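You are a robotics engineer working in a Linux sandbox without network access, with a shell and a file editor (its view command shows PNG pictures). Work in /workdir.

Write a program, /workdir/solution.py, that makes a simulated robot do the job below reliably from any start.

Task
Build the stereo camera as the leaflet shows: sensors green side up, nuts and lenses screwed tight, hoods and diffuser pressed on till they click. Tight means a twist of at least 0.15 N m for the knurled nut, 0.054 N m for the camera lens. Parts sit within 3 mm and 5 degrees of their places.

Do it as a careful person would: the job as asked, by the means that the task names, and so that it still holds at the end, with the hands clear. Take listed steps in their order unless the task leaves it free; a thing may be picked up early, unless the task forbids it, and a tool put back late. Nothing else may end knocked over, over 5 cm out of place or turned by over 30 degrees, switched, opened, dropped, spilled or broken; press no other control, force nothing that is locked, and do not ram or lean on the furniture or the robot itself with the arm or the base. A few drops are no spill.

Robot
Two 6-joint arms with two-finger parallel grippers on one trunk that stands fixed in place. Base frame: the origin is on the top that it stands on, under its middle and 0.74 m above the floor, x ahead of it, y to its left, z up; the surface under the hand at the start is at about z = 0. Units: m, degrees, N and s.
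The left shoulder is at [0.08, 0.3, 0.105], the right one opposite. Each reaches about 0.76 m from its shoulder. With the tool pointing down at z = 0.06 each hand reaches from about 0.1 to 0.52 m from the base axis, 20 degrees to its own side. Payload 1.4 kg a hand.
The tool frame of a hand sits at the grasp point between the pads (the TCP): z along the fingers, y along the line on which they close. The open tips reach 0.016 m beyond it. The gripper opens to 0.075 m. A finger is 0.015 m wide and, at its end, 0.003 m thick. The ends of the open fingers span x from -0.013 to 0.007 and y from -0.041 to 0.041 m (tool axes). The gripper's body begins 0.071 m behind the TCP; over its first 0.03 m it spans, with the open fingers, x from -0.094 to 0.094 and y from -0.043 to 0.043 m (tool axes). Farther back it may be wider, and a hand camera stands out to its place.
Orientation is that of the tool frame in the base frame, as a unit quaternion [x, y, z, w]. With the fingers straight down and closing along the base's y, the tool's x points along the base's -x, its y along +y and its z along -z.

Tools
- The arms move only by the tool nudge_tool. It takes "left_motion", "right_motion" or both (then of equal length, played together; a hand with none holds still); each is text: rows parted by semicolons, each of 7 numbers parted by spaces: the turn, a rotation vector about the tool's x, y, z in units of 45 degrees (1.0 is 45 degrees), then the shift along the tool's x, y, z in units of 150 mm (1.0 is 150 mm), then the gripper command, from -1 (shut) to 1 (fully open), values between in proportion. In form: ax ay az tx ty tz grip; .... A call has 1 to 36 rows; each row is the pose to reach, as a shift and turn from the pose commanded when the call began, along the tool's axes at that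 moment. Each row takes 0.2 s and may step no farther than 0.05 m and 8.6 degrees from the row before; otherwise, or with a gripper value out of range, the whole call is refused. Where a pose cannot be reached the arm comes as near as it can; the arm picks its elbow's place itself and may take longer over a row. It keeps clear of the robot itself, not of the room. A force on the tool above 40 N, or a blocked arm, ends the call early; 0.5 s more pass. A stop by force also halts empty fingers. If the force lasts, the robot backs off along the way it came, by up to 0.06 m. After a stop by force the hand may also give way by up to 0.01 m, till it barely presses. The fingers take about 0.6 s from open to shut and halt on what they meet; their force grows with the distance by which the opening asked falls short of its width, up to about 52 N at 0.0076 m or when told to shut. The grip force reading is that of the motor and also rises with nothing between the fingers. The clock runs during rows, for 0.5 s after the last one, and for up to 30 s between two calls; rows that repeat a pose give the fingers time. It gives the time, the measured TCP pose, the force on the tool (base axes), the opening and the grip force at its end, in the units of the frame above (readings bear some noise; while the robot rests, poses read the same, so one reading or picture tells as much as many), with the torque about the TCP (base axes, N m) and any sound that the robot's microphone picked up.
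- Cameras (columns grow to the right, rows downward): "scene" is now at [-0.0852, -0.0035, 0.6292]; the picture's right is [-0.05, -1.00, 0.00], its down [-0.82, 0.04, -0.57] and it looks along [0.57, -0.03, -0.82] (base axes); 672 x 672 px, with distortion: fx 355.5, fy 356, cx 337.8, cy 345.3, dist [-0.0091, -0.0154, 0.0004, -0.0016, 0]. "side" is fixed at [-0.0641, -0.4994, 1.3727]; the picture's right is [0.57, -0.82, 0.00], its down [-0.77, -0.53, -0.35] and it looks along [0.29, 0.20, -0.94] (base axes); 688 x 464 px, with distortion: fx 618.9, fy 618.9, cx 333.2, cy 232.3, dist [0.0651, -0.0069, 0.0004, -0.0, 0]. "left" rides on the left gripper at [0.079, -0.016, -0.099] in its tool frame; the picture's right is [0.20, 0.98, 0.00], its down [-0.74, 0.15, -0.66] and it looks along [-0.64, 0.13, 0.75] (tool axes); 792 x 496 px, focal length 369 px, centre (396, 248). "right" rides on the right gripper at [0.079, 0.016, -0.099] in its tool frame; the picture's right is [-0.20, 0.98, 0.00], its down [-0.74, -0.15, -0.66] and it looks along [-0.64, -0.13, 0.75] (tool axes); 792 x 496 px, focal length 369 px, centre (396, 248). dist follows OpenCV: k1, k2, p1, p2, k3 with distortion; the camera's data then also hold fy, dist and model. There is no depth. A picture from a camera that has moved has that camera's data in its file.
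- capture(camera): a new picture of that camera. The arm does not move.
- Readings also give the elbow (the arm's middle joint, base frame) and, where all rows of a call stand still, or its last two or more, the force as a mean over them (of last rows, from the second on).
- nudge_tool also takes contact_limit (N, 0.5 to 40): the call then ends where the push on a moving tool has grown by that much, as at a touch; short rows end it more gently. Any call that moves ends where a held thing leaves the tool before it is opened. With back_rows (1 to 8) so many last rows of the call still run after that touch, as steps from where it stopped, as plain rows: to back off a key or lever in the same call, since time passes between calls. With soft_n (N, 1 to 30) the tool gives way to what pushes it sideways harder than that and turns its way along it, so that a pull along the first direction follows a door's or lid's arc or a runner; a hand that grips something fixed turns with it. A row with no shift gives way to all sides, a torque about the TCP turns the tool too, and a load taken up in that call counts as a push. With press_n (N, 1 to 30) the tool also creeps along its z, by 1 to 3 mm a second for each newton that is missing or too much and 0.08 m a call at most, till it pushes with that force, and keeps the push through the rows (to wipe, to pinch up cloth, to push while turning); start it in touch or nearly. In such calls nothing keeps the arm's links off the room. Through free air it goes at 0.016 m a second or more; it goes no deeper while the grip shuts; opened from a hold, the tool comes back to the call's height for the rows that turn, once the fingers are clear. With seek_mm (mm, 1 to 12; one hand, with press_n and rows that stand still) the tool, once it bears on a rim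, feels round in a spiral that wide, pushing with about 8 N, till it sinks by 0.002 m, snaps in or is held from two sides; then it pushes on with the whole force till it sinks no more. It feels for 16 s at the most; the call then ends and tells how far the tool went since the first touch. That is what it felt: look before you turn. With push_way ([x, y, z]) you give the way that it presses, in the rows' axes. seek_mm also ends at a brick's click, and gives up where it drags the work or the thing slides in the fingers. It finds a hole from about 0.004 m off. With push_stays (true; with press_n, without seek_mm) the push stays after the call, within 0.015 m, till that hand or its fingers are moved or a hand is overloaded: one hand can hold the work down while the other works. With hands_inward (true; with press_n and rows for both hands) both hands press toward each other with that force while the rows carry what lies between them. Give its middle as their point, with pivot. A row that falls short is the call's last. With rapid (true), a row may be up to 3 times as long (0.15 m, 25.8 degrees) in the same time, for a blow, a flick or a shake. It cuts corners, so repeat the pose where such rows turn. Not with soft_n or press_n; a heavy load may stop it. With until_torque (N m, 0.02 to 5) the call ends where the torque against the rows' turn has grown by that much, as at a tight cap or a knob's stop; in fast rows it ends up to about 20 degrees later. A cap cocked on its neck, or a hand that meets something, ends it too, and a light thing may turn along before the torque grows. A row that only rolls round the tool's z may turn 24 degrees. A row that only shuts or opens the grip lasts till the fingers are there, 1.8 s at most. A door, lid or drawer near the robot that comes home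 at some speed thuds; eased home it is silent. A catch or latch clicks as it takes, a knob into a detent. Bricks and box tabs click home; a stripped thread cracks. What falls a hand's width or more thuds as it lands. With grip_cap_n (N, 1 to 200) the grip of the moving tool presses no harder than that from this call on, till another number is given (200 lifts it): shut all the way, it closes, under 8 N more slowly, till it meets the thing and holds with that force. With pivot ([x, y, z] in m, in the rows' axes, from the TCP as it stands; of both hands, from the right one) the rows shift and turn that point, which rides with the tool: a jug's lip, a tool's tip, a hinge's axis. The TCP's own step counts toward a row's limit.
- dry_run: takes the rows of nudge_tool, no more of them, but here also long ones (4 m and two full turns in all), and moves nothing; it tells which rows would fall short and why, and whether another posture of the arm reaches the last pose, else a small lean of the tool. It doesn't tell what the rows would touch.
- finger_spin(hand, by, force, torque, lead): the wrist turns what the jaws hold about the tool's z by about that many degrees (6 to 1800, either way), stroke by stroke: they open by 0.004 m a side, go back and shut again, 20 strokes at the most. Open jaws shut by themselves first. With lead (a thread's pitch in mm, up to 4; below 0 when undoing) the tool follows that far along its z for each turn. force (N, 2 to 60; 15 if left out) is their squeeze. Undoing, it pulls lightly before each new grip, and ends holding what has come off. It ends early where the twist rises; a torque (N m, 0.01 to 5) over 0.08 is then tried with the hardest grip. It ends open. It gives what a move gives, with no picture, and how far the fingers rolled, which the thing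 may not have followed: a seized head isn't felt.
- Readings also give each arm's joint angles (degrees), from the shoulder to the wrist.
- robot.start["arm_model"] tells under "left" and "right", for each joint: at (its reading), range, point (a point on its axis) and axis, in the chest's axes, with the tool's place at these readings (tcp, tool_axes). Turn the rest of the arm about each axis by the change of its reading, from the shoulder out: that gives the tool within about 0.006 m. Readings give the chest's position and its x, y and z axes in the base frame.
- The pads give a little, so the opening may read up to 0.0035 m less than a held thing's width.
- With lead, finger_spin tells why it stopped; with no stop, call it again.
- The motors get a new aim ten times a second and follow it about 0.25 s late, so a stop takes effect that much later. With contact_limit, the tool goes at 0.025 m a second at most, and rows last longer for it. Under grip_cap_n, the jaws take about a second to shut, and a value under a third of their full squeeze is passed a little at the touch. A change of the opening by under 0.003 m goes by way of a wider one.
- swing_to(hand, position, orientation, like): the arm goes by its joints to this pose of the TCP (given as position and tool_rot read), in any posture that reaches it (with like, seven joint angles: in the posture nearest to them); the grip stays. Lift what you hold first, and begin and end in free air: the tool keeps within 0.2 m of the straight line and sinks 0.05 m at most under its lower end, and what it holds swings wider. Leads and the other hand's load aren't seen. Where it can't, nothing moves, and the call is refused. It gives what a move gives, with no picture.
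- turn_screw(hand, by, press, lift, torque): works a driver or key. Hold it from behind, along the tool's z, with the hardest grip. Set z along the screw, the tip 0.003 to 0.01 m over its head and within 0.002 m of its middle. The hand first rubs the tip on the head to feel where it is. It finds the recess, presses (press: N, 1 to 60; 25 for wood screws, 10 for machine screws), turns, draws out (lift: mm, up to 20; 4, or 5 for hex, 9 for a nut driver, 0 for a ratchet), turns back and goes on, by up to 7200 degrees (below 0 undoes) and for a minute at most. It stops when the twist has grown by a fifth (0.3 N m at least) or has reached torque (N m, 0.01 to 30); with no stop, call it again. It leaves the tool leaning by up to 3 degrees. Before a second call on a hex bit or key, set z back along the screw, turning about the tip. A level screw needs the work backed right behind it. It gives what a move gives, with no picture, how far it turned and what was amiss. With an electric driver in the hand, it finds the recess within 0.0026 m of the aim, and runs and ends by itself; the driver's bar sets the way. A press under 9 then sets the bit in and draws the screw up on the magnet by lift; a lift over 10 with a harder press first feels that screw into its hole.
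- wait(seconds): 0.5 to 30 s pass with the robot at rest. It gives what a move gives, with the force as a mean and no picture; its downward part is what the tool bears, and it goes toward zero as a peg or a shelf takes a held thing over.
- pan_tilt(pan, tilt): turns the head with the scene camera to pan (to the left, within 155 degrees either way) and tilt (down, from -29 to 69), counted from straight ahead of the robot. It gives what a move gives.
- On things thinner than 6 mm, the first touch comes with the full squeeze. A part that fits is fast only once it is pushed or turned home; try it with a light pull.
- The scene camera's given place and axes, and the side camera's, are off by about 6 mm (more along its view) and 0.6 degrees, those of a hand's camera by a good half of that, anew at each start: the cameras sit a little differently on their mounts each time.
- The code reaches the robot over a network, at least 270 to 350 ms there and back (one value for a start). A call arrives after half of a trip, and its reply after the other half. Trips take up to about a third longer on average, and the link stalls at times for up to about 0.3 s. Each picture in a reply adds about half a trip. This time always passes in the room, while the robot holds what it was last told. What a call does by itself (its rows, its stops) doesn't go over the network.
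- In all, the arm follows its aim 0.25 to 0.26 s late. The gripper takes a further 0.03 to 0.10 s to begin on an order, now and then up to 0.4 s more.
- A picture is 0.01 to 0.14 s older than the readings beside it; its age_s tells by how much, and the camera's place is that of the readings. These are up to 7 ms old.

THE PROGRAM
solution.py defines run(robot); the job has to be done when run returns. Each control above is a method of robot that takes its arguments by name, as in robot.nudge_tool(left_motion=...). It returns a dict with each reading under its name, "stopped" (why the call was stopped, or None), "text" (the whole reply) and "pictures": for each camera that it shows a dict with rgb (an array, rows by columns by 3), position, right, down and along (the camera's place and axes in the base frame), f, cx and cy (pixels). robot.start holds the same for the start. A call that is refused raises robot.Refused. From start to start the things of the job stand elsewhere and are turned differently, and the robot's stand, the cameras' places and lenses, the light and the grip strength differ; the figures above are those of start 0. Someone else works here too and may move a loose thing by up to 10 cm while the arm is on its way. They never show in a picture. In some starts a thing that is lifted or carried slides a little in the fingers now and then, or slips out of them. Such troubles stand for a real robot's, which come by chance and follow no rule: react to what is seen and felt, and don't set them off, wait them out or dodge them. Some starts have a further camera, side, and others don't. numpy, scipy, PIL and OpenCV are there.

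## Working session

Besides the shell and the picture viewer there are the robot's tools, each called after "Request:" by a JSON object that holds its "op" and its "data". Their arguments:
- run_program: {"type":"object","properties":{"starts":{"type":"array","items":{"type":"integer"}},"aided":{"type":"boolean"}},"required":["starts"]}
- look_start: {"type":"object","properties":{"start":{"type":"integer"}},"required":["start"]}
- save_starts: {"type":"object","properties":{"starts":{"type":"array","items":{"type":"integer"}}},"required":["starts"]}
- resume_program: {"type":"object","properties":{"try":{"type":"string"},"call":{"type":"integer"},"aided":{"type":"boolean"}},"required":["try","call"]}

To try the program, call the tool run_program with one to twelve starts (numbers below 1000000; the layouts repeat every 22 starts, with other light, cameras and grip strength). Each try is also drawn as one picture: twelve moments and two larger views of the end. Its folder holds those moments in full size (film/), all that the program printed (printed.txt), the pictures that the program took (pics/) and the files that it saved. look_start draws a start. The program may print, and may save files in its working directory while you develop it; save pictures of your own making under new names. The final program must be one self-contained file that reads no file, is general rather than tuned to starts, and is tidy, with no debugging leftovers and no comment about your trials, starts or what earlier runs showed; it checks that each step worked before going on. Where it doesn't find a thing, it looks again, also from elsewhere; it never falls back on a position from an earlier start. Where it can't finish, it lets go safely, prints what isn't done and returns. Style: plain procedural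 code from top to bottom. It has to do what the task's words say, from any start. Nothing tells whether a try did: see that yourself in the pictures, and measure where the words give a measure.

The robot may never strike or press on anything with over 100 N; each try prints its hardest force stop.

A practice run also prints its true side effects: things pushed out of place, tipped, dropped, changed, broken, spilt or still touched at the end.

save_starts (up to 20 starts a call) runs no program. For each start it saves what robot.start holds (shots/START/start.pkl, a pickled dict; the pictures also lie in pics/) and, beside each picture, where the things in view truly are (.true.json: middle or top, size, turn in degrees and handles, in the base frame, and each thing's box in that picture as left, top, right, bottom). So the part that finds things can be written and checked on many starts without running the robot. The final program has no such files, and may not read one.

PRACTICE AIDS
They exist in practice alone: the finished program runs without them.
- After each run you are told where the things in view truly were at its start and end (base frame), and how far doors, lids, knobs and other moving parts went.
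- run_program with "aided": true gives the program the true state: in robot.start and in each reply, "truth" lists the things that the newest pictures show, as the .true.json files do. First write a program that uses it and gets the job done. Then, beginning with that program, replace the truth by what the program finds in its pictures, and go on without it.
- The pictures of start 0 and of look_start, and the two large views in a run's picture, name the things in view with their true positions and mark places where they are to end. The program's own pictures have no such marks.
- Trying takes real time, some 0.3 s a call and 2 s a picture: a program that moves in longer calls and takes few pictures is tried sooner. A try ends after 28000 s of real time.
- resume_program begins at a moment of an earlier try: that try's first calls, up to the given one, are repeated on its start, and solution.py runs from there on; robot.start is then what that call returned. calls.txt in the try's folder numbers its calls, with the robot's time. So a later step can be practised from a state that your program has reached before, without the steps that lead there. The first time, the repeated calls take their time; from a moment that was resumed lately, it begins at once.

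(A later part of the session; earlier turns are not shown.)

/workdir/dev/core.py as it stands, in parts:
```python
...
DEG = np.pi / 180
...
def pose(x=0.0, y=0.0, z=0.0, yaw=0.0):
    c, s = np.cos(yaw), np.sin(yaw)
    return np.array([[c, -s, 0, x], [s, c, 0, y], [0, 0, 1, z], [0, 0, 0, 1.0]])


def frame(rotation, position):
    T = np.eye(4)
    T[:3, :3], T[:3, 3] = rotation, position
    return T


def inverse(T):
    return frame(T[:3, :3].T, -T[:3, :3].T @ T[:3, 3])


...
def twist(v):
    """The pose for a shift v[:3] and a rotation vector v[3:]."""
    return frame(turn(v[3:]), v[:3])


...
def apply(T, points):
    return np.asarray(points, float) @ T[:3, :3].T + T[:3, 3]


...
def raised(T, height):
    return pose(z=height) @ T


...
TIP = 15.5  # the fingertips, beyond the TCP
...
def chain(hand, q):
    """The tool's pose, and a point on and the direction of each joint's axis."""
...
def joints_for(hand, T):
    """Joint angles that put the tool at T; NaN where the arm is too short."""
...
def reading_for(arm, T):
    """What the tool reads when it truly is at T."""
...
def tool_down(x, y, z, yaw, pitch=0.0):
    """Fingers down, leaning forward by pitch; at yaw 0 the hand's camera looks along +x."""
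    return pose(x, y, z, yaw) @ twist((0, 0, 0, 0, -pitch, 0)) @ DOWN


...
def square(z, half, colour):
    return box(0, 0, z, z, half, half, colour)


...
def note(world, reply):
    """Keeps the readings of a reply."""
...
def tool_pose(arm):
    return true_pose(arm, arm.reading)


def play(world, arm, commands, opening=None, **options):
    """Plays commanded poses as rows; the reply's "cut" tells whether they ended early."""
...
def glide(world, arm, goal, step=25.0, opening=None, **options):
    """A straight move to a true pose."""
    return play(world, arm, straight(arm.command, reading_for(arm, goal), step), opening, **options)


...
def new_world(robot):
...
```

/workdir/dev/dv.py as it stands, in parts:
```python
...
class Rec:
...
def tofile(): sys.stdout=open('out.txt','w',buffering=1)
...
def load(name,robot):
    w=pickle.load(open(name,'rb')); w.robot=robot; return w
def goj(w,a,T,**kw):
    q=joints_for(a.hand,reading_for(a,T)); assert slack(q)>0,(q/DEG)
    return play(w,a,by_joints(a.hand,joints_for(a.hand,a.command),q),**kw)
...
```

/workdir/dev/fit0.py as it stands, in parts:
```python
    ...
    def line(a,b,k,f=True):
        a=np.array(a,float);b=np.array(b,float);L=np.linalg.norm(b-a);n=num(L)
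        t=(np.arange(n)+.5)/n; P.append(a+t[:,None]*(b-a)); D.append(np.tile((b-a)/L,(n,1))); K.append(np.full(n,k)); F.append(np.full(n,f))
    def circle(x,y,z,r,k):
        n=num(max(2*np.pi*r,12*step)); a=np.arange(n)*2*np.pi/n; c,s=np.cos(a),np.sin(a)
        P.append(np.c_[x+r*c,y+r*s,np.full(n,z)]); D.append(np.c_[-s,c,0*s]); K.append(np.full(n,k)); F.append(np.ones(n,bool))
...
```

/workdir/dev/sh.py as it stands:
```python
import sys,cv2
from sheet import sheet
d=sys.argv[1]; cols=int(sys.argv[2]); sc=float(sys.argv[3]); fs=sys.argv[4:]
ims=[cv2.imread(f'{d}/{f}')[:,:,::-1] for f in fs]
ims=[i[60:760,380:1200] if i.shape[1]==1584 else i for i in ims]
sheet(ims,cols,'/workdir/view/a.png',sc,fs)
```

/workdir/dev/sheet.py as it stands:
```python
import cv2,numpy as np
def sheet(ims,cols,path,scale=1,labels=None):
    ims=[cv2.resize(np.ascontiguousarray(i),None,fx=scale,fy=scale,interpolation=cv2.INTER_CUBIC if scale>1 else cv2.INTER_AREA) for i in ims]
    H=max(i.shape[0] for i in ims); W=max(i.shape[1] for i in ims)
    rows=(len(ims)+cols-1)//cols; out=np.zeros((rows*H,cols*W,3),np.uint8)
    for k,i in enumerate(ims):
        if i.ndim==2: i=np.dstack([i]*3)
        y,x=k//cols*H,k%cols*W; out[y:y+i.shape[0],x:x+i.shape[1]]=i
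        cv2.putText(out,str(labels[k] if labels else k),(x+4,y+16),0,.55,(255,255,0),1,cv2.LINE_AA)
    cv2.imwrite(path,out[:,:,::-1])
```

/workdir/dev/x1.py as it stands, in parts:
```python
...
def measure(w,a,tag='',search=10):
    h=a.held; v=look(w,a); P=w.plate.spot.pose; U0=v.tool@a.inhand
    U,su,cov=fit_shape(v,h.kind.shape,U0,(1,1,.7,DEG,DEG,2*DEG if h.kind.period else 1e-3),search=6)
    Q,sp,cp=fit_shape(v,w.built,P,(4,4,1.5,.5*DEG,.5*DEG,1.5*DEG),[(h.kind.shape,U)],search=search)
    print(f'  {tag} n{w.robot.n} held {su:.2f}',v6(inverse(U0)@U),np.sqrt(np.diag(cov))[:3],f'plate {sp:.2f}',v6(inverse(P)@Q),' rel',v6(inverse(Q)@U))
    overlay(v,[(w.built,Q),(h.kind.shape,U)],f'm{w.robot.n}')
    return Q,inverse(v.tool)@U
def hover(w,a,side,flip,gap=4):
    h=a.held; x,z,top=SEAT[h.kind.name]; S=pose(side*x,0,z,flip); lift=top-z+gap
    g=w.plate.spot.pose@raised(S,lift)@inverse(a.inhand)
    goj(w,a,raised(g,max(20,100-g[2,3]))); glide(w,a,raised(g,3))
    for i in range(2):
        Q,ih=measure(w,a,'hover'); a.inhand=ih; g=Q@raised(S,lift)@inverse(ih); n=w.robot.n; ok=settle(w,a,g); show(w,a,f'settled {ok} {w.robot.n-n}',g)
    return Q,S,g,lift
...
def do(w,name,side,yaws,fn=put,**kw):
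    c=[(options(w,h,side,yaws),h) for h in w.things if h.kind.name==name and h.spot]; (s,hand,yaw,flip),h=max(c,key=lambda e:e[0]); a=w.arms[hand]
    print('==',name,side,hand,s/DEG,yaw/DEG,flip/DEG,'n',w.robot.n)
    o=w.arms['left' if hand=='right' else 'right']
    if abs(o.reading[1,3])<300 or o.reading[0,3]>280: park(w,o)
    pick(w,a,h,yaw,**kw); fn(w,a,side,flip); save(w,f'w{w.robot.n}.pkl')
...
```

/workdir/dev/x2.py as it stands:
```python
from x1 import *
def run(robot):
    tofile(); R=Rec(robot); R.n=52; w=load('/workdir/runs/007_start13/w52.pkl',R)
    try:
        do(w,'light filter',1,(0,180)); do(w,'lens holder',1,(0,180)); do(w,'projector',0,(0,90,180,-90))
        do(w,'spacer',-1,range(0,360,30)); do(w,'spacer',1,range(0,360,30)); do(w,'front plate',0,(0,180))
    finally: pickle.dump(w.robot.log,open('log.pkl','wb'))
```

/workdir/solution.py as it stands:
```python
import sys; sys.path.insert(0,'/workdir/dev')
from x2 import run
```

```bash
cd /workdir/runs/008_start13; grep -A8 "n153 t194" out.txt | cut -c1-200| grep down; grep "down [369] " out.txt | cut -c1-150 | head -9; cd /workdir/dev; python sh.py ../runs/008_start13 3 0.7 m75.png m106.png m130.png m153.png m159.png m111.png
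```

```text
  down 3 n154 t195 tip off [ 0.87 -1.48  0.21] [-0.01 -0.2  -0.14] cmd-read [ 0.29 -0.32  2.07] F [ 2.5 -0.1  0.7] open 13.899999999999999
  down 6 n155 t196 tip off [ 0.54 -0.96  1.95] [-0.02 -0.43 -0.03] cmd-read [-0.13  0.6   0.18] F [ 0.9 -0.3  1.8] open 13.899999999999999
  down 9 n156 t197 tip off [ 0.85 -0.28  4.72] [-0.15 -0.77  0.2 ] cmd-read [-0.78  0.82 -4.39] F [1.6 0.1 4.1] open 13.899999999999999
  down 47 n157 t200 tip off [-0.12 -0.46 41.18] [-0.48 -2.71  0.1 ] cmd-read [ -0.66   1.11 -45.05] F [ 0.   0.8 24.3] open 13.899999999999999
  down 51 n158 t203 tip off [-6.05  0.81 47.23] [-0.44 -1.92  0.09] cmd-read [0. 0. 0.] F [-0.8 -0.1  0.4] open 13.899999999999999
  down 3 n82 t110 tip off [-0.64 -0.3   0.99] [-0.14  0.03  0.15] cmd-read [ 3.01 -2.3  -2.  ] F [0.2 0.2 1.3] open 22.9
  down 6 n83 t111 tip off [-0.05  0.61  0.75] [ 0.2   0.17 -0.01] cmd-read [ 3.07 -2.88 -2.78] F [-1.4  0.5 -0.2] open 22.9
  down 3 n108 t140 tip off [0.09 0.47 1.58] [-0.06 -0.    0.07] cmd-read [ 1.51 -2.18 -1.21] F [0.2 0.4 0. ] open 19.7
  down 6 n109 t142 tip off [-0.91 -0.63  1.58] [-0.06 -0.   -0.17] cmd-read [ 2.42 -1.64 -2.78] F [ 0.8 -0.4  0.8] open 19.7
  down 9 n110 t143 tip off [0.33 0.9  1.99] [-0.05 -0.    0.07] cmd-read [ 2.1  -2.6  -4.76] F [-1.7  0.1  2.6] open 19.7
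  down 3 n131 t168 tip off [ 0.91 -0.6   1.61] [ 0.07 -0.09 -0.12] cmd-read [ 0.15 -1.01  0.11] F [ 0.6 -0.4 -0.7] open 33.099999999999994
  down 6 n132 t169 tip off [ 0.82 -0.56  2.  ] [ 0.18 -0.1  -0.12] cmd-read [-0.65 -0.42 -1.89] F [1.7 1.  0.4] open 33.099999999999994
  down 9 n133 t171 tip off [0.75 0.97 1.51] [ 0.19 -0.1  -0.01] cmd-read [-1.36 -1.36 -3.39] F [-2.   0.2  2.7] open 33.099999999999994
  down 3 n154 t195 tip off [ 0.87 -1.48  0.21] [-0.01 -0.2  -0.14] cmd-read [ 0.29 -0.32  2.07] F [ 2.5 -0.1  0.7] open 13.899999999999999
```

View /workdir/view/a.png

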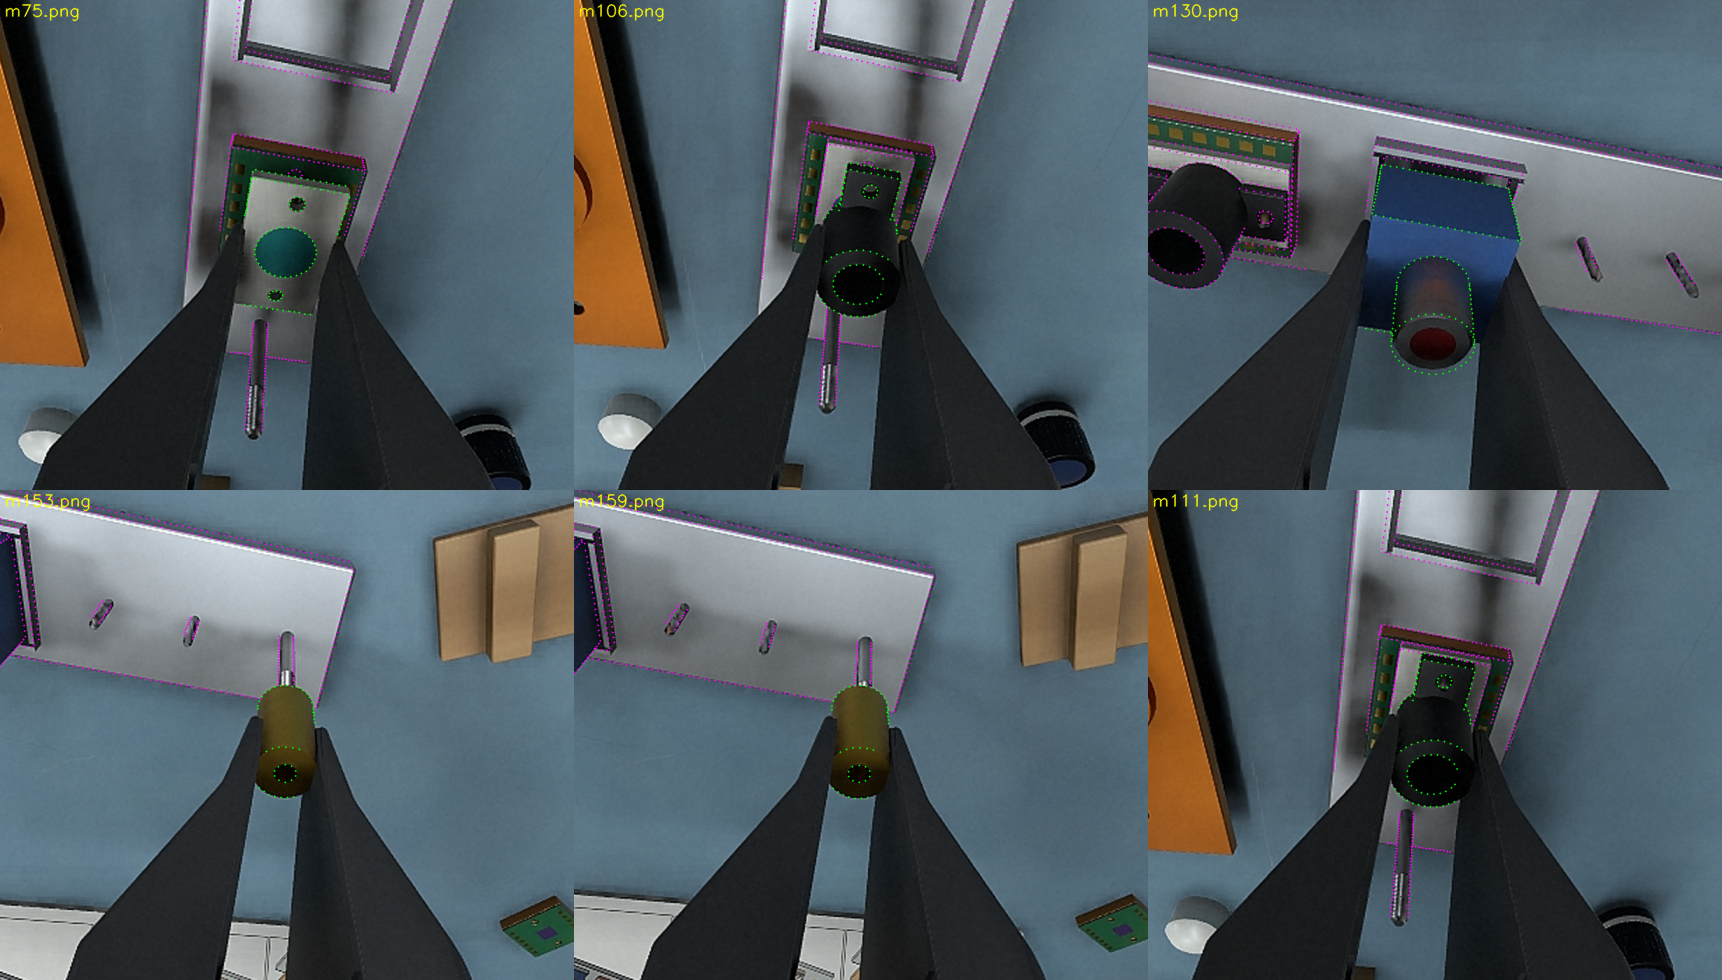

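```bash
cd /workdir/dev; cat > sv.py <<'E'
from dv import *
import sys
def series(logs,start,hand):
    T=frame(Rotation.from_quat(start[hand+'_tool_rot']).as_matrix(),1000*np.array(start[hand+'_position'])); out=[]; qr=joints_for(hand,T); qc=qr
    for k,kw,r in logs:
        if k!='nudge_tool' or hand+'_motion' not in kw: continue
        rows=[np.array(x.split(),float) for x in kw[hand+'_motion'].split(';')]; v=rows[-1]; T=T@twist(np.r_[v[3:6]*150,v[:3]*45*DEG])
        R=frame(Rotation.from_quat(r[hand+'_tool_rot']).as_matrix(),1000*np.array(r[hand+'_position']))
        if r['stopped']: T=R
        c,q=joints_for(hand,T),joints_for(hand,R); out.append((c-qc,q-qr,c-q,q,len(rows))); qc,qr=c,q
    return out
if __name__=='__main__':
    L=pickle.load(open('/workdir/runs/007_start13/log.pkl','rb'))[:52]+pickle.load(open('/workdir/runs/008_start13/log.pkl','rb'))
    st=pickle.load(open('/workdir/shots/13/start.pkl','rb')); S=series(L,st,'left')[:-5]
    for s in S[8:44]: print(s[4],'dcmd',s[0]/DEG,'moved',s[1]/DEG,'err',s[2]/DEG)
    im=np.full((600,1500,3),255,np.uint8)
    for j in range(6):
        ox,oy=250+500*(j%3),150+300*(j//3); cv2.line(im,(ox-240,oy),(ox+240,oy),0); cv2.line(im,(ox,oy-140),(ox,oy+140),0)
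        for y in(-.5,.5): cv2.line(im,(ox-240,int(oy+y*140)),(ox+240,int(oy+y*140)),(200,200,200))
        for s in S: cv2.circle(im,(int(ox+35*np.arcsinh(s[1][j]/DEG/.1)),int(oy-140*s[2][j]/DEG)),3,(0,0,255),-1)
    cv2.imwrite('/workdir/view/a.png',im)
E
python sv.py
```

```text
4 dcmd [ -2.75   3.89  15.6  -19.45  -0.02   2.75] moved [ -1.8    3.11  15.99 -19.46   0.09   2.45] err [-0.48  0.55  0.03 -0.16 -0.17  0.45]
1 dcmd [-0.65  1.77  1.97 -3.32 -0.18 -0.08] moved [-0.9   1.92  1.94 -3.26 -0.03  0.25] err [-0.23  0.4   0.07 -0.22 -0.32  0.12]
1 dcmd [ 0.21  0.14  0.44 -0.71 -0.11 -0.28] moved [-0.02  0.25  0.34 -0.58 -0.    0.02] err [ 0.01  0.29  0.17 -0.35 -0.43 -0.19]
1 dcmd [0. 0. 0. 0. 0. 0.] moved [ 0.13  0.26 -0.05  0.05 -0.18 -0.14] err [-0.13  0.03  0.22 -0.4  -0.25 -0.05]
4 dcmd [ -0.3   -5.33 -18.22  23.71   0.25   0.47] moved [ -0.41  -5.   -17.6   23.06   0.05   0.49] err [-0.02 -0.29 -0.4   0.25 -0.06 -0.07]
25 dcmd [-93.24  50.16 -56.94   5.98  -0.95 -89.69] moved [-93.04  49.66 -56.79   6.02  -1.16 -89.74] err [-0.22  0.21 -0.55  0.21  0.15 -0.01]
3 dcmd [ -0.09   0.59  13.17 -13.76  -0.     0.09] moved [ -0.15   0.93  12.03 -13.07  -0.02   0.15] err [-0.15 -0.13  0.59 -0.48  0.17 -0.08]
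1 dcmd [ 0.29 -0.59  1.87 -1.64 -0.36 -0.57] moved [ 0.08 -0.15  1.98 -1.83  0.01 -0.24] err [ 0.06 -0.58  0.49 -0.29 -0.2  -0.41]
1 dcmd [ 0.23 -0.48  0.3  -0.17 -0.37 -0.38] moved [ 0.2   0.    0.25 -0.21 -0.22 -0.53] err [ 0.09 -1.05  0.54 -0.25 -0.36 -0.26]
1 dcmd [ 0.07 -0.48  0.1  -0.   -0.2   0.04] moved [ 0.02 -1.    0.83 -0.73 -0.13 -0.02] err [ 0.14 -0.53 -0.19  0.48 -0.43 -0.2 ]
1 dcmd [-0.32  1.58 -2.36  1.91  0.46  0.62] moved [-0.23  0.87 -1.98  2.13  0.14  0.23] err [ 0.06  0.19 -0.58  0.27 -0.11  0.19]
1 dcmd [-0.13  0.9  -0.8   0.23  0.34  0.44] moved [-0.02  1.03 -0.89  0.32 -0.06  0.5 ] err [-0.06  0.05 -0.49  0.17  0.29  0.14]
1 dcmd [-0.12  0.07 -0.09 -0.04  0.39  0.05] moved [-0.09 -0.01  0.05  0.03  0.36 -0.06] err [-0.08  0.14 -0.62  0.1   0.33  0.24]
1 dcmd [-0.04  0.08 -0.13 -0.06  0.11  0.1 ] moved [-0.01  0.34 -0.52  0.42 -0.08  0.01] err [-0.11 -0.12 -0.23 -0.38  0.52  0.33]
1 dcmd [-0.03 -0.19  0.29 -0.4   0.17  0.09] moved [-0.01  0.02 -0.06  0.03  0.11  0.01] err [-0.14 -0.33  0.13 -0.8   0.58  0.41]
1 dcmd [-0.03 -0.12  0.91 -1.14  0.11  0.1 ] moved [ 0.01 -0.1   0.86 -1.    0.07  0.48] err [-0.19 -0.35  0.18 -0.95  0.61  0.03]
1 dcmd [-0.05  0.11  0.54 -0.76  0.03 -0.37] moved [-0.03 -0.08  0.57 -0.6  -0.01 -0.13] err [-0.2  -0.17  0.15 -1.1   0.66 -0.21]
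2 dcmd [-0.02  0.33  0.43 -0.76  0.04 -0.24] moved [ 0.03  0.15  0.59 -0.74  0.   -0.12] err [-0.26  0.01 -0.01 -1.13  0.7  -0.33]
3 dcmd [-0.06  0.6   1.06 -1.67  0.04 -0.12] moved [-0.02  0.52  1.11 -1.51  0.02 -0.38] err [-0.29  0.1  -0.06 -1.28  0.71 -0.06]
2 dcmd [-0.05  0.29  0.56 -0.96  0.02  0.28] moved [-0.17  0.2   0.26 -0.5   0.33  0.34] err [-0.18  0.19  0.24 -1.74  0.4  -0.13]
1 dcmd [0. 0. 0. 0. 0. 0.] moved [ 0.05  0.07  0.12 -0.64 -0.06 -0.14] err [-0.23  0.12  0.12 -1.1   0.45  0.01]
4 dcmd [  0.35  -1.7  -17.36  19.92  -0.45  -0.13] moved [  0.07  -1.19 -16.72  18.48   0.08   0.01] err [ 0.05 -0.39 -0.52  0.34 -0.07 -0.14]
7 dcmd [ 35.65 -22.16  33.67 -11.2   -0.18 -10.1 ] moved [ 35.46 -22.14  33.04 -11.03  -0.04 -10.07] err [ 0.24 -0.4   0.11  0.16 -0.21 -0.17]
3 dcmd [  0.23   2.79  10.09 -12.57  -0.53  -0.19] moved [  0.51   2.36   9.71 -12.03  -0.49  -0.43] err [-0.03  0.03  0.49 -0.37 -0.25  0.07]
1 dcmd [-0.06  0.6   1.74 -2.2  -0.25 -0.1 ] moved [-0.14  0.27  2.16 -2.33  0.05  0.05] err [ 0.05  0.36  0.08 -0.24 -0.55 -0.08]
1 dcmd [ 0.07  0.43  0.03 -0.42 -0.24 -0.12] moved [ 0.21  0.59 -0.03 -0.17 -0.42 -0.22] err [-0.09  0.2   0.13 -0.5  -0.36  0.02]
1 dcmd [-0.1  -0.04  0.05 -0.29  0.1   0.05] moved [-0.07  0.17  0.06 -0.28 -0.16  0.07] err [-0.12 -0.02  0.12 -0.51 -0.11  0.  ]
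1 dcmd [-0.04 -0.18  0.01 -0.07  0.23 -0.  ] moved [-0.05  0.    0.09 -0.31  0.14 -0.01] err [-0.11 -0.2   0.04 -0.28 -0.01  0.01]
1 dcmd [-0.   -0.18 -0.07  0.17  0.12  0.01] moved [-0.07  0.05 -0.07  0.11  0.06 -0.02] err [-0.03 -0.43  0.04 -0.22  0.05  0.03]
1 dcmd [ 0.06 -0.22 -0.01  0.08  0.07  0.02] moved [ 0.11 -0.18  0.01 -0.08 -0.02 -0.02] err [-0.09 -0.47  0.02 -0.06  0.13  0.07]
1 dcmd [0. 0. 0. 0. 0. 0.] moved [-0.12 -0.33  0.06  0.05  0.14  0.03] err [ 0.03 -0.13 -0.04 -0.11 -0.    0.05]
3 dcmd [  0.04  -3.13 -12.    15.43   0.    -0.11] moved [  0.12  -2.84 -11.74  15.31  -0.1   -0.03] err [-0.06 -0.42 -0.3   0.01  0.1  -0.03]
7 dcmd [-35.84  21.67 -30.75   8.79  -0.22  10.39] moved [-35.52  20.78 -30.75   8.69  -0.17  10.04] err [-0.37  0.47 -0.3   0.12  0.04  0.32]
3 dcmd [ -0.06   0.5   11.09 -11.59  -0.     0.06] moved [ -0.42   0.47  10.8  -11.41   0.08   0.58] err [-0.01  0.5  -0.01 -0.07 -0.04 -0.2 ]
1 dcmd [ 0.25  0.36  0.89 -1.24 -0.45 -0.33] moved [ 0.06  0.37  1.07 -1.4  -0.22 -0.15] err [ 0.17  0.49 -0.18  0.1  -0.27 -0.38]
1 dcmd [ 0.2   0.07  0.04 -0.11 -0.27 -0.21] moved [ 0.1   0.16 -0.16  0.13 -0.1  -0.02] err [ 0.27  0.4   0.02 -0.14 -0.45 -0.56]
```

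View /workdir/view/a.png

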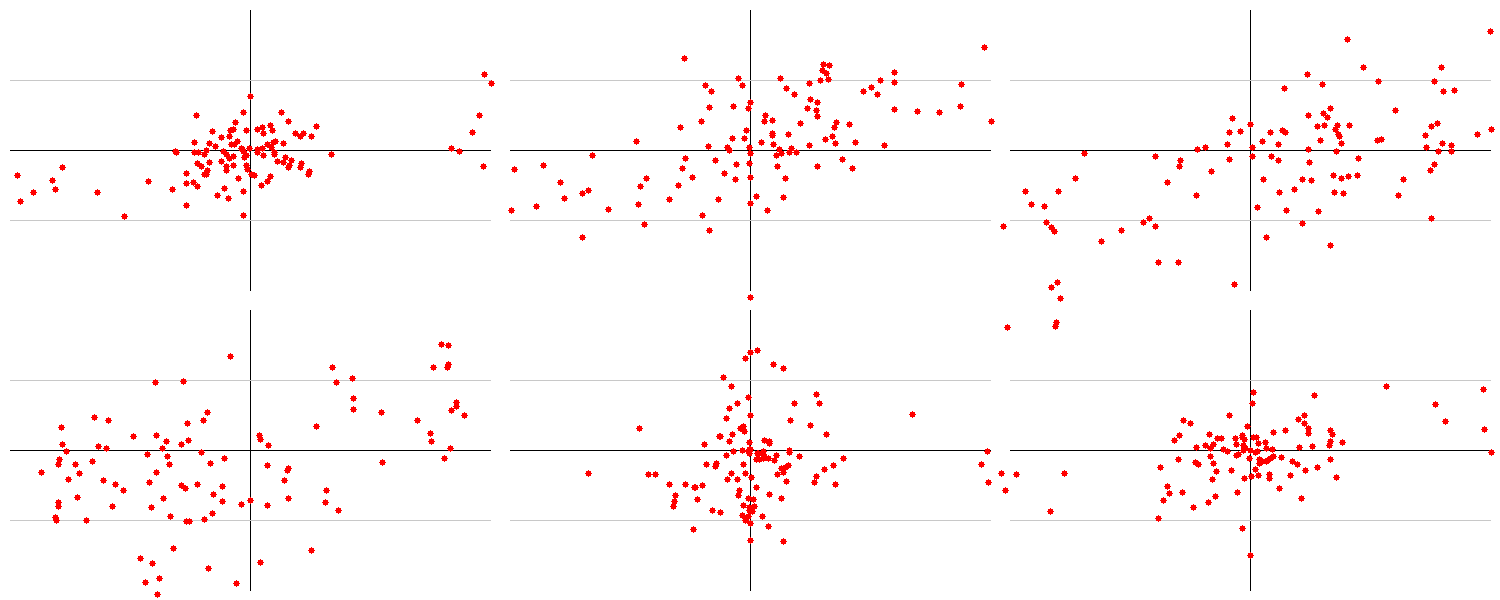

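```bash
cd /workdir/dev; cat > x3.py <<'E'
from dv import *
def run(robot):
    tofile(); R=Rec(robot); w=new_world(R); a=w.arms['right']; rng=np.random.default_rng(3); res={}
    T=tool_down(280,-200,110,20*DEG); note(w,R.swing_to(hand='right',position=list(T[:3,3]/1000),orientation=list(Rotation.from_matrix(T[:3,:3]).as_quat()))); a.command=T
    def rep(tag):
        e=(joints_for('right',a.command)-joints_for('right',a.reading))/DEG; d=apply(a.reading,(0,0,TIP))-apply(a.command,(0,0,TIP))
        res.setdefault(tag,[]).append(np.r_[d,e]); print(f'{tag:10s} t{R.t:.1f}',d,e)
    for i in range(12):
        T=tool_down(rng.uniform(230,400),rng.uniform(-330,-120),105,rng.uniform(-40,80)*DEG); goj(w,a,raised(T,10)); glide(w,a,T); rep('arrive'); m=i%4
        if m==0:
            for k in range(3): play(w,a,[T]*8); rep(f'hold8_{k}')
        if m==1:
            for k in range(2): note(w,R.wait(seconds=2)); rep(f'wait2_{k}')
        if m==2:
            q=joints_for('right',T)
            for k in range(2): play(w,a,[chain('right',q+s*DEG*np.array([.6,.6,-.6,.6,1,1]))[0] for s in (1,1,-.8,-.8,.6,.6,-.4,-.4,.2,.2)]+[T]); rep(f'dither_{k}')
        if m==3:
            for k in range(4): play(w,a,[T]); rep(f'one_{k}')
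        for k in range(2): T=raised(T,-4); glide(w,a,T,step=0.5 if i%2 else 4); rep('slow' if i%2 else 'fast')
    for k,v in res.items(): print(k,'mean',np.mean(v,0),'rms',np.sqrt(np.mean(np.square(v),0)))
E
sed -i 's/x2/x3/' ../solution.py
```

```text
(no output)
```

Request:
{"op": "run_program", "data": {"starts": [18]}}

```text
start 18: the program ran to its end; ended at 152 s after 82 calls; force stops 0; side effects: none; picture: runs/009_start18/film.png
truly, at the start (base frame, m): camera back plate middle [0.335, 0.114, 0.027], turned -90.0 degrees; sensor board middle [0.51, 0.379, 0.004], turned -65.0 degrees; light filter middle [0.431, 0.418, 0.016], turned -118.0 degrees; lens holder middle [0.438, 0.522, 0.012], turned 93.0 degrees; brass spacer middle [0.105, 0.12, 0.015], turned 105.0 degrees; sensor board middle [0.433, 0.095, 0.004], turned -73.0 degrees; light filter middle [0.396, 0.353, 0.016], turned -118.0 degrees; lens holder middle [0.279, 0.271, 0.012], turned 8.0 degrees; brass spacer middle [0.145, -0.003, 0.015], turned -102.0 degrees; blue projector middle [0.41, 0.246, 0.023], turned -33.0 degrees; orange front plate middle [0.253, 0.111, 0.019], turned -92.0 degrees; knurled nut middle [0.27, -0.167, 0.008], turned -113.0 degrees; camera lens middle [0.463, 0.004, 0.017], turned 5.0 degrees; lens hood middle [0.466, -0.24, 0.018], turned 44.0 degrees; knurled nut middle [0.117, -0.066, 0.008], turned -125.0 degrees; camera lens middle [0.283, -0.23, 0.017], turned 15.0 degrees
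truly, at the end (base frame, m): camera back plate middle [0.335, 0.114, 0.027], turned -90.0 degrees; sensor board middle [0.51, 0.379, 0.004], turned -65.0 degrees; light filter middle [0.431, 0.418, 0.016], turned -118.0 degrees; lens holder middle [0.438, 0.522, 0.012], turned 93.0 degrees; brass spacer middle [0.105, 0.12, 0.015], turned 105.0 degrees; sensor board middle [0.433, 0.095, 0.004], turned -73.0 degrees; light filter middle [0.396, 0.353, 0.016], turned -118.0 degrees; lens holder middle [0.279, 0.271, 0.012], turned 8.0 degrees; brass spacer middle [0.145, -0.003, 0.015], turned -102.0 degrees; blue projector middle [0.41, 0.246, 0.023], turned -33.0 degrees; orange front plate middle [0.253, 0.111, 0.019], turned -92.0 degrees; knurled nut middle [0.27, -0.167, 0.008], turned -113.0 degrees; camera lens middle [0.463, 0.004, 0.017], turned 5.0 degrees; lens hood middle [0.466, -0.24, 0.018], turned 44.0 degrees; knurled nut middle [0.117, -0.066, 0.008], turned -125.0 degrees; camera lens middle [0.283, -0.23, 0.017], turned 15.0 degrees
```

```bash
cd /workdir/runs/009_start18; head -44 out.txt; grep mean out.txt
```

```text
arrive     t4.4 [0.67 2.08 1.2 ] [-0.46 -0.14  0.4  -0.15 -0.02  0.5 ]
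hold8_0    t6.8 [0.47 2.08 1.2 ] [-0.47 -0.1   0.37 -0.16 -0.02  0.52]
hold8_1    t9.3 [0.37 1.98 1.2 ] [-0.45 -0.07  0.35 -0.16 -0.02  0.5 ]
hold8_2    t11.9 [0.33 2.   1.1 ] [-0.39 -0.2   0.42 -0.24 -0.11  0.43]
fast       t12.9 [0.37 1.68 1.3 ] [-0.38 -0.05  0.35 -0.19 -0.03  0.42]
fast       t14.1 [-0.    0.18  1.1 ] [ 0.03 -0.13  0.34 -0.35 -0.09  0.02]
arrive     t17.2 [-0.21 -1.18  3.  ] [ 0.16  0.67  0.   -0.09  0.05 -0.36]
wait2_0    t20.1 [-0.34 -0.98  3.  ] [ 0.1   0.59  0.07 -0.2   0.06 -0.41]
wait2_1    t23.0 [-0.44 -0.98  2.9 ] [ 0.1   0.61  0.03 -0.17  0.06 -0.41]
slow       t25.5 [-0.17  0.31  2.2 ] [-0.11  0.43  0.06 -0.14  0.08  0.03]
slow       t28.0 [-0.07  0.31  1.3 ] [-0.11  0.4  -0.11  0.06  0.08  0.03]
arrive     t31.0 [-0.67 -0.46  0.2 ] [ 0.11 -0.    0.03 -0.14  0.03  0.39]
dither_0   t34.2 [-0.95 -0.42 -0.1 ] [ 0.13  0.18 -0.21 -0.01 -0.11 -0.14]
dither_1   t37.3 [ 0.75 -0.52  0.6 ] [ 0.19 -0.16  0.32 -0.19 -0.11 -0.2 ]
fast       t38.4 [-0.05 -0.72  1.3 ] [ 0.21  0.03  0.27 -0.34 -0.11 -0.22]
fast       t39.5 [-1.21 -0.84 -0.3 ] [ 0.17  0.03 -0.13 -0.15 -0.04 -0.17]
arrive     t42.2 [0.23 0.78 0.9 ] [-0.1   0.16  0.11 -0.03 -0.09  0.09]
one_0      t43.3 [0.17 0.96 1.  ] [-0.26  0.27  0.05  0.02  0.03  0.12]
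one_1      t44.3 [0.07 0.96 0.9 ] [-0.27  0.29  0.01  0.04  0.03  0.13]
one_2      t45.5 [0.04 0.95 0.9 ] [-0.26  0.18  0.09 -0.04  0.02  0.12]
one_3      t46.7 [0.04 0.95 0.9 ] [-0.26  0.18  0.09 -0.04  0.02  0.12]
slow       t49.2 [0.11 0.05 1.5 ] [ 0.01  0.12  0.26 -0.26  0.01  0.1 ]
slow       t51.7 [-1.23 -0.03  1.3 ] [ 0.01  0.31  0.03 -0.33 -0.11 -0.01]
arrive     t54.5 [-0.36  0.53  4.6 ] [ 0.02  0.29  0.77 -0.83 -0.11  0.52]
hold8_0    t57.0 [-0.19  0.31  3.8 ] [ 0.05  0.16  0.71 -0.76 -0.11  0.33]
hold8_1    t59.5 [-0.29  0.31  3.7 ] [ 0.04  0.18  0.67 -0.73 -0.11  0.34]
hold8_2    t62.0 [-0.29  0.31  3.7 ] [ 0.04  0.18  0.67 -0.73 -0.11  0.34]
fast       t63.1 [0.01 0.51 2.9 ] [ 0.03  0.1   0.57 -0.56 -0.11  0.35]
fast       t64.2 [0.31 0.51 3.4 ] [ 0.06  0.07  0.73 -0.68 -0.11  0.33]
arrive     t66.8 [-0.17  0.62  2.1 ] [-0.12  0.4  -0.02 -0.01  0.05  0.14]
wait2_0    t69.7 [-0.4   1.51  1.6 ] [-0.29  0.31 -0.03 -0.03  0.07  0.19]
wait2_1    t72.5 [-0.4   1.51  1.6 ] [-0.29  0.31 -0.03 -0.03  0.07  0.19]
slow       t75.0 [-0.73  0.6   2.1 ] [-0.16  0.3   0.07 -0.24  0.09  0.07]
slow       t77.6 [-0.61  0.54  2.6 ] [-0.09  0.39  0.09 -0.25 -0.04 -0.01]
arrive     t81.7 [-0.5   0.61  0.8 ] [-0.18 -0.06  0.24 -0.33  0.07 -0.13]
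dither_0   t84.8 [-0.59  0.34 -0.8 ] [-0.04  0.   -0.2   0.09 -0.04 -0.01]
dither_1   t87.9 [ 0.54 -0.57 -0.3 ] [ 0.11 -0.12  0.07  0.04  0.   -0.05]
fast       t89.0 [ 0.75 -0.24  2.  ] [ 0.1  -0.09  0.56 -0.43 -0.11 -0.15]
fast       t90.1 [ 1.08 -0.55  2.8 ] [ 0.13 -0.03  0.69 -0.51 -0.07 -0.18]
arrive     t93.2 [-0.13 -0.23  2.4 ] [ 0.11  0.29  0.16 -0.22 -0.09  0.2 ]
one_0      t94.3 [-0.23 -0.23  2.4 ] [ 0.1   0.32  0.13 -0.21 -0.09  0.1 ]
one_1      t95.3 [-0.23 -0.23  2.4 ] [ 0.1   0.32  0.13 -0.21 -0.09  0.1 ]
one_2      t96.4 [-0.33 -0.23  2.4 ] [ 0.1   0.34  0.1  -0.2  -0.09  0.1 ]
one_3      t97.5 [-0.33 -0.23  2.4 ] [ 0.1   0.34  0.1  -0.2  -0.09  0.1 ]
arrive mean [-0.16  0.33  1.43 -0.06  0.15  0.15 -0.18 -0.02  0.13] rms [0.59 1.48 2.33 0.28 0.3  0.37 0.37 0.09 0.36]
hold8_0 mean [ 0.12  0.46  1.07 -0.05  0.01  0.24 -0.2  -0.13  0.23] rms [0.29 1.35 2.52 0.32 0.11 0.51 0.48 0.16 0.37]
hold8_1 mean [ 0.02  0.42  1.03 -0.04  0.03  0.2  -0.19 -0.13  0.23] rms [0.27 1.3  2.47 0.31 0.11 0.49 0.47 0.16 0.36]
hold8_2 mean [ 0.    0.43  1.   -0.02 -0.01  0.23 -0.21 -0.16  0.2 ] rms [0.25 1.31 2.46 0.28 0.16 0.51 0.49 0.17 0.33]
fast mean [ 0.19  0.01  1.52  0.06  0.04  0.32 -0.3  -0.1   0.02] rms [0.59 0.7  1.92 0.17 0.15 0.41 0.37 0.12 0.22]
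wait2_0 mean [-0.68  0.94  0.97 -0.2   0.31 -0.13 -0.    0.07  0.13] rms [0.82 1.69 2.19 0.3  0.39 0.26 0.17 0.07 0.44]
wait2_1 mean [-0.75  0.91  0.9  -0.2   0.32 -0.17  0.01  0.07  0.12] rms [0.89 1.64 2.18 0.3  0.4  0.29 0.17 0.07 0.43]
slow mean [-0.34  0.22  1.72 -0.04  0.26  0.1  -0.19  0.    0.09] rms [0.58 0.55 1.81 0.12 0.28 0.17 0.24 0.08 0.2 ]
dither_0 mean [-0.79  0.42 -0.47 -0.04  0.1  -0.21  0.05 -0.09  0.06] rms [0.8  0.84 0.55 0.14 0.12 0.21 0.07 0.09 0.2 ]
dither_1 mean [ 0.3  -0.19  0.03  0.07 -0.04  0.06 -0.   -0.05 -0.02] rms [0.58 0.54 0.4  0.14 0.15 0.22 0.14 0.07 0.16]
one_0 mean [-0.13 -0.33  2.27  0.04  0.28  0.21 -0.26 -0.03 -0.02] rms [0.25 1.14 2.47 0.22 0.28 0.27 0.36 0.06 0.19]
one_1 mean [-0.16 -0.33  2.2   0.03  0.28  0.19 -0.24 -0.03 -0.02] rms [0.23 1.14 2.41 0.23 0.28 0.26 0.35 0.06 0.19]
one_2 mean [-0.2  -0.33  2.2   0.04  0.26  0.21 -0.27 -0.03 -0.02] rms [0.26 1.13 2.41 0.22 0.26 0.26 0.35 0.06 0.19]
one_3 mean [-0.2  -0.33  2.2   0.04  0.26  0.21 -0.27 -0.03 -0.02] rms [0.26 1.13 2.41 0.22 0.26 0.26 0.35 0.06 0.19]
```

```bash
cd /workdir/dev; cat > x4.py <<'E'
from x1 import *
def partoff(a,goal): return apply(tool_pose(a)@a.inhand,(0,0,0))-apply(goal@a.inhand,(0,0,0))
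def trials(w,a,side,flip):
    Q,S,g,lift=hover(w,a,side,flip,gap=3); rng=np.random.default_rng(0); R=w.robot
    for i,r in enumerate([0,0,0,0,1,1,1,1.5,1.5,2,2,2,2,3,3,3,3]):
        an=rng.uniform(0,6.3); G=pose(r*np.cos(an),r*np.sin(an))@g
        glide(w,a,raised(G,1)); glide(w,a,raised(G,-3.5),step=1); o0=partoff(a,raised(g,-3)); glide(w,a,raised(G,-9),step=1); o=partoff(a,raised(g,-3)); print(f'r={r} at top',o0,'then',o,'F',a.force,R.t)
        if o[2]>-2:
            if i%2:
                for rad in (1.2,2.2,3.2):
                    play(w,a,[reading_for(a,pose(rad*np.cos(t),rad*np.sin(t),-9)@G) for t in np.arange(1,13)*np.pi/6]+[reading_for(a,raised(G,-9))]); o=partoff(a,raised(g,-3)); print('    circle',rad,o,a.force,R.t)
                    if o[2]<-2: break
            else:
                r_=play(w,a,[a.command]*2,press_n=3,seek_mm=4); print('    seek',partoff(a,raised(g,-3)),a.force,R.t,r_['text'][:0]); 
                a.command=a.reading
        glide(w,a,raised(g,3))
        if i%4==3: Q,ih=measure(w,a,'again'); a.inhand=ih; g=Q@raised(S,lift)@inverse(ih)
def run(robot):
    tofile(); R=Rec(robot); R.n=136; w=load('/workdir/runs/008_start13/w136.pkl',R)
    try: do(w,'spacer',-1,range(0,360,30),trials)
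    finally: pickle.dump(w.robot.log,open('log.pkl','wb'))
E
sed -i 's/x3/x4/' ../solution.py; sed -n 135,137p ../runs/008_start13/calls.txt
```

```text
135 172.4 s nudge_tool
136 173.8 s nudge_tool
137 174.9 s nudge_tool
```

Request:
{"op": "resume_program", "data": {"try": "008_start13", "call": 136}}

```text
start 13: the program ran to its end; ended at 388 s after 117 calls; force stops 0; side effects: cam spacer0 is still touched; picture: runs/010_start13/film.png
truly, at the start (base frame, m): camera back plate middle [0.376, 0.136, 0.027], turned -93.0 degrees; sensor board middle [0.543, 0.423, 0.004], turned 53.0 degrees; light filter middle [0.329, 0.385, 0.016], turned -68.0 degrees; lens holder middle [0.244, 0.306, 0.012], turned -14.0 degrees; brass spacer middle [0.469, 0.31, 0.015], turned 29.0 degrees; light filter middle [0.356, 0.316, 0.016], turned -68.0 degrees; lens holder middle [0.31, 0.518, 0.012], turned -32.0 degrees; brass spacer middle [0.49, -0.074, 0.015], turned 149.0 degrees; blue projector middle [0.495, 0.258, 0.023], turned 61.0 degrees; orange front plate middle [0.276, 0.133, 0.019], turned -87.0 degrees; knurled nut middle [0.207, 0.133, 0.008], turned 87.0 degrees; camera lens middle [0.474, -0.028, 0.017], turned -144.0 degrees; lens hood middle [0.31, -0.272, 0.018], turned -125.0 degrees; knurled nut middle [0.44, -0.083, 0.008], turned 127.0 degrees; camera lens middle [0.247, -0.153, 0.017], turned -40.0 degrees; lens hood middle [0.457, -0.182, 0.018], turned 127.0 degrees
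truly, at the end (base frame, m): camera back plate middle [0.376, 0.136, 0.027], turned -93.0 degrees; sensor board middle [0.543, 0.423, 0.004], turned 53.0 degrees; light filter middle [0.329, 0.385, 0.016], turned -68.0 degrees; lens holder middle [0.374, 0.076, 0.032], turned -93.0 degrees; brass spacer middle [0.381, 0.243, 0.071], turned 112.0 degrees; sensor board middle [0.374, 0.076, 0.012], turned 87.0 degrees; light filter middle [0.373, 0.076, 0.018], turned -93.0 degrees; lens holder middle [0.31, 0.518, 0.012], turned -32.0 degrees; brass spacer middle [0.49, -0.074, 0.015], turned 149.0 degrees; blue projector middle [0.376, 0.136, 0.031], turned 177.0 degrees; orange front plate middle [0.276, 0.133, 0.019], turned -87.0 degrees; knurled nut middle [0.207, 0.133, 0.008], turned 87.0 degrees; camera lens middle [0.474, -0.028, 0.017], turned -144.0 degrees; lens hood middle [0.31, -0.272, 0.018], turned -125.0 degrees; knurled nut middle [0.44, -0.083, 0.008], turned 127.0 degrees; camera lens middle [0.247, -0.153, 0.017], turned -40.0 degrees
```

```bash
cd /workdir/runs/010_start13; cut -c1-330 out.txt | tail -n +7
```

```text
  hover n154 held 0.97 [ 0.17  0.29  0.58 -0.33 -0.    0.  ] [0.08 0.2  0.33] plate 0.78 [ 1.67 -0.81  0.42  0.08 -0.04  0.03]  rel [-108.83    0.48   59.73   -0.07    0.2  -150.03]
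  settled True 5 n159 t200 tip off [ 0.05 -0.4   0.26] [ 0.06 -0.09 -0.02] cmd-read [1.03 0.23 0.65] F [ 0.8 -0.3 -0.5] open 14.200000000000001
  hover n160 held 0.97 [ 0.03  0.09  0.18 -0.09  0.04  0.  ] [0.08 0.2  0.33] plate 0.78 [ 1.26 -0.88  0.43  0.04 -0.06  0.07]  rel [-106.55    0.26   57.45    0.01    0.41 -150.09]
  settled False 6 n166 t207 tip off [ 0.12 -0.15 -0.99] [-0.01  0.13 -0.06] cmd-read [ 0.55 -0.17  1.29] F [-0.1  0.4 -0.4] open 14.200000000000001
r=0 at top [-0.39 -0.04 -1.  ] then [-0.36  0.38 -5.3 ] F [-0.8  0.3 -1.2] 212.0
r=0 at top [-0.28  0.41 -0.7 ] then [ 0.25 -0.2  -5.15] F [ 0.4  0.3 -0.9] 217.8
r=0 at top [ 0.47  0.3  -0.57] then [-0.24  0.22 -5.95] F [0.6 0.7 0.1] 223.6
r=0 at top [-0.68  0.06 -0.8 ] then [-0.05 -0.5  -5.36] F [ 0.5 -0.1  0.2] 229.4
  again n183 held 1.00 [ 0.02  0.01  0.06 -0.06  0.04  0.  ] [0.08 0.2  0.33] plate 0.78 [ 1.16 -1.48  0.83  0.02 -0.08  0.04]  rel [-107.89   -0.25   57.18   -0.11   -0.05 -150.07]
r=1 at top [ 0.57  0.42 -0.67] then [ 0.24 -0.19 -5.35] F [ 0.9 -0.8  0.3] 235.8
r=1 at top [ 1.01 -0.36  0.56] then [ 1.   -0.04 -4.42] F [ 0.  0. -1.] 241.6
r=1 at top [-0.54  0.27 -0.67] then [ 0.3  -0.14 -4.72] F [ 0.3 -0.3  0.7] 247.4
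r=1.5 at top [ 0.02 -0.51  0.15] then [ 0.2  -0.5  -4.53] F [ 0.2 -0.5 -0.5] 253.2
  again n200 held 1.00 [-0.    0.03  0.01  0.03  0.   -0.  ] [0.08 0.2  0.33] plate 0.79 [ 0.76 -0.78  0.73  0.03 -0.04  0.17]  rel [-107.83   -0.8    57.65   -0.1    -0.08 -150.06]
r=1.5 at top [-1.48 -0.12 -0.37] then [-0.19 -0.27 -4.4 ] F [ 0.3  0.4 -0.1] 259.6
r=2 at top [ 2.28 -1.22  1.11] then [ 2.69 -1.63 -0.39] F [ 2.  -1.1  5.2] 265.4
    circle 1.2 [ 3.02 -0.83 -0.3 ] [0.5 0.2 3.2] 268.8
    circle 2.2 [ 2.91 -0.92 -0.34] [1.8 0.2 4.4] 272.2
    circle 3.2 [ 2.79 -1.11 -0.29] [1.2 0.5 3.6] 275.6
r=2 at top [ 1.17 -1.16  1.06] then [ 1.75 -1.21 -0.37] F [2.7 0.3 5.6] 281.4
   !! 215 nudge_tool stopped in row 2 (left hand): it sank and bears again, or is held from two sides; the commanded pose is now the measured one {'the left tool went since the first touch': [-0.0019, 0.0014, -0.046], 'stopped in row 2 (left hand)': 'it sank and bears again, or is held from two sides; the commanded pose is now t
    seek [  0.37   1.1  -46.06] [-0.4  0.2  1.1] 293.7 
r=2 at top [2.65 0.9  0.79] then [ 3.26  0.58 -0.36] F [1.5 0.2 4.8] 299.9
    circle 1.2 [ 3.12  0.27 -0.34] [-0.4  0.   2.3] 303.3
    circle 2.2 [ 3.07  1.4  -0.06] [1.  0.2 4.2] 306.7
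    circle 3.2 [ 2.96  0.79 -0.36] [ 0.9 -0.8  3.4] 310.1
  again n224 held 0.97 [ 0.02  0.05  0.04  0.02  0.01 -0.  ] [0.08 0.2  0.33] plate 0.75 [ 1.15 -1.25  0.57 -0.03 -0.02  0.24]  rel [-109.13   -0.54   56.14   -0.02   -0.65 -149.83]
r=2 at top [ 1.33  0.1  -0.39] then [ 0.95 -0.09 -4.69] F [ 0.1  0.4 -0.7] 316.5
r=3 at top [3.2  0.75 0.99] then [ 3.57  0.64 -0.09] F [ 1.9 -0.7  4.8] 322.3
    circle 1.2 [ 3.52  0.95 -0.07] [ 1.2 -0.2  3.5] 325.8
    circle 2.2 [ 3.41  0.75 -0.01] [ 1.4 -1.4  4.3] 329.2
    circle 3.2 [ 3.45  0.65 -0.24] [ 2.  -0.8  5.5] 332.6
r=3 at top [ 0.36 -1.84 -0.02] then [ 0.33 -1.99 -0.25] F [ 1.6 -0.4  4.8] 338.4
   !! 239 nudge_tool stopped in row 2 (left hand): it sank and bears again, or is held from two sides; the commanded pose is now the measured one {'the left tool went since the first touch': [-0.0005, 0.0026, -0.046], 'stopped in row 2 (left hand)': 'it sank and bears again, or is held from two sides; the commanded pose is now t
    seek [  0.59   1.2  -45.85] [-0.3 -0.3  0.7] 350.9 
r=3 at top [2.34 1.77 1.27] then [ 1.87  2.34 -0.39] F [0.6 0.2 4.2] 357.1
    circle 1.2 [ 1.98  1.71 -0.24] [ 1.6 -0.5  3.6] 360.6
    circle 2.2 [ 1.93  3.15 -0.16] [ 1.5 -0.1  3.4] 364.0
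    circle 3.2 [ 2.01  2.54 -0.11] [0.1 0.5 4.1] 367.4
  again n248 held 0.97 [-0.03 -0.03  0.01 -0.04  0.04  0.  ] [0.08 0.2  0.33] plate 0.77 [ 1.57 -1.49  0.64 -0.02  0.01  0.18]  rel [-109.26   -0.4    57.5     0.34   -0.3  -149.82]
r=3 at top [ 2.59 -1.53  1.65] then [ 2.6  -1.73 -0.35] F [ 1.4 -0.1  3.8] 373.8
   !! 252 nudge_tool stopped in row 2 (left hand): it sank and bears again, or is held from two sides; the commanded pose is now the measured one {'the left tool went since the first touch': [-0.0023, 0.0025, -0.0461], 'stopped in row 2 (left hand)': 'it sank and bears again, or is held from two sides; the commanded pose is now 
    seek [  0.55   2.08 -46.2 ] [-0.3  0.8 -0.1] 386.2 
```

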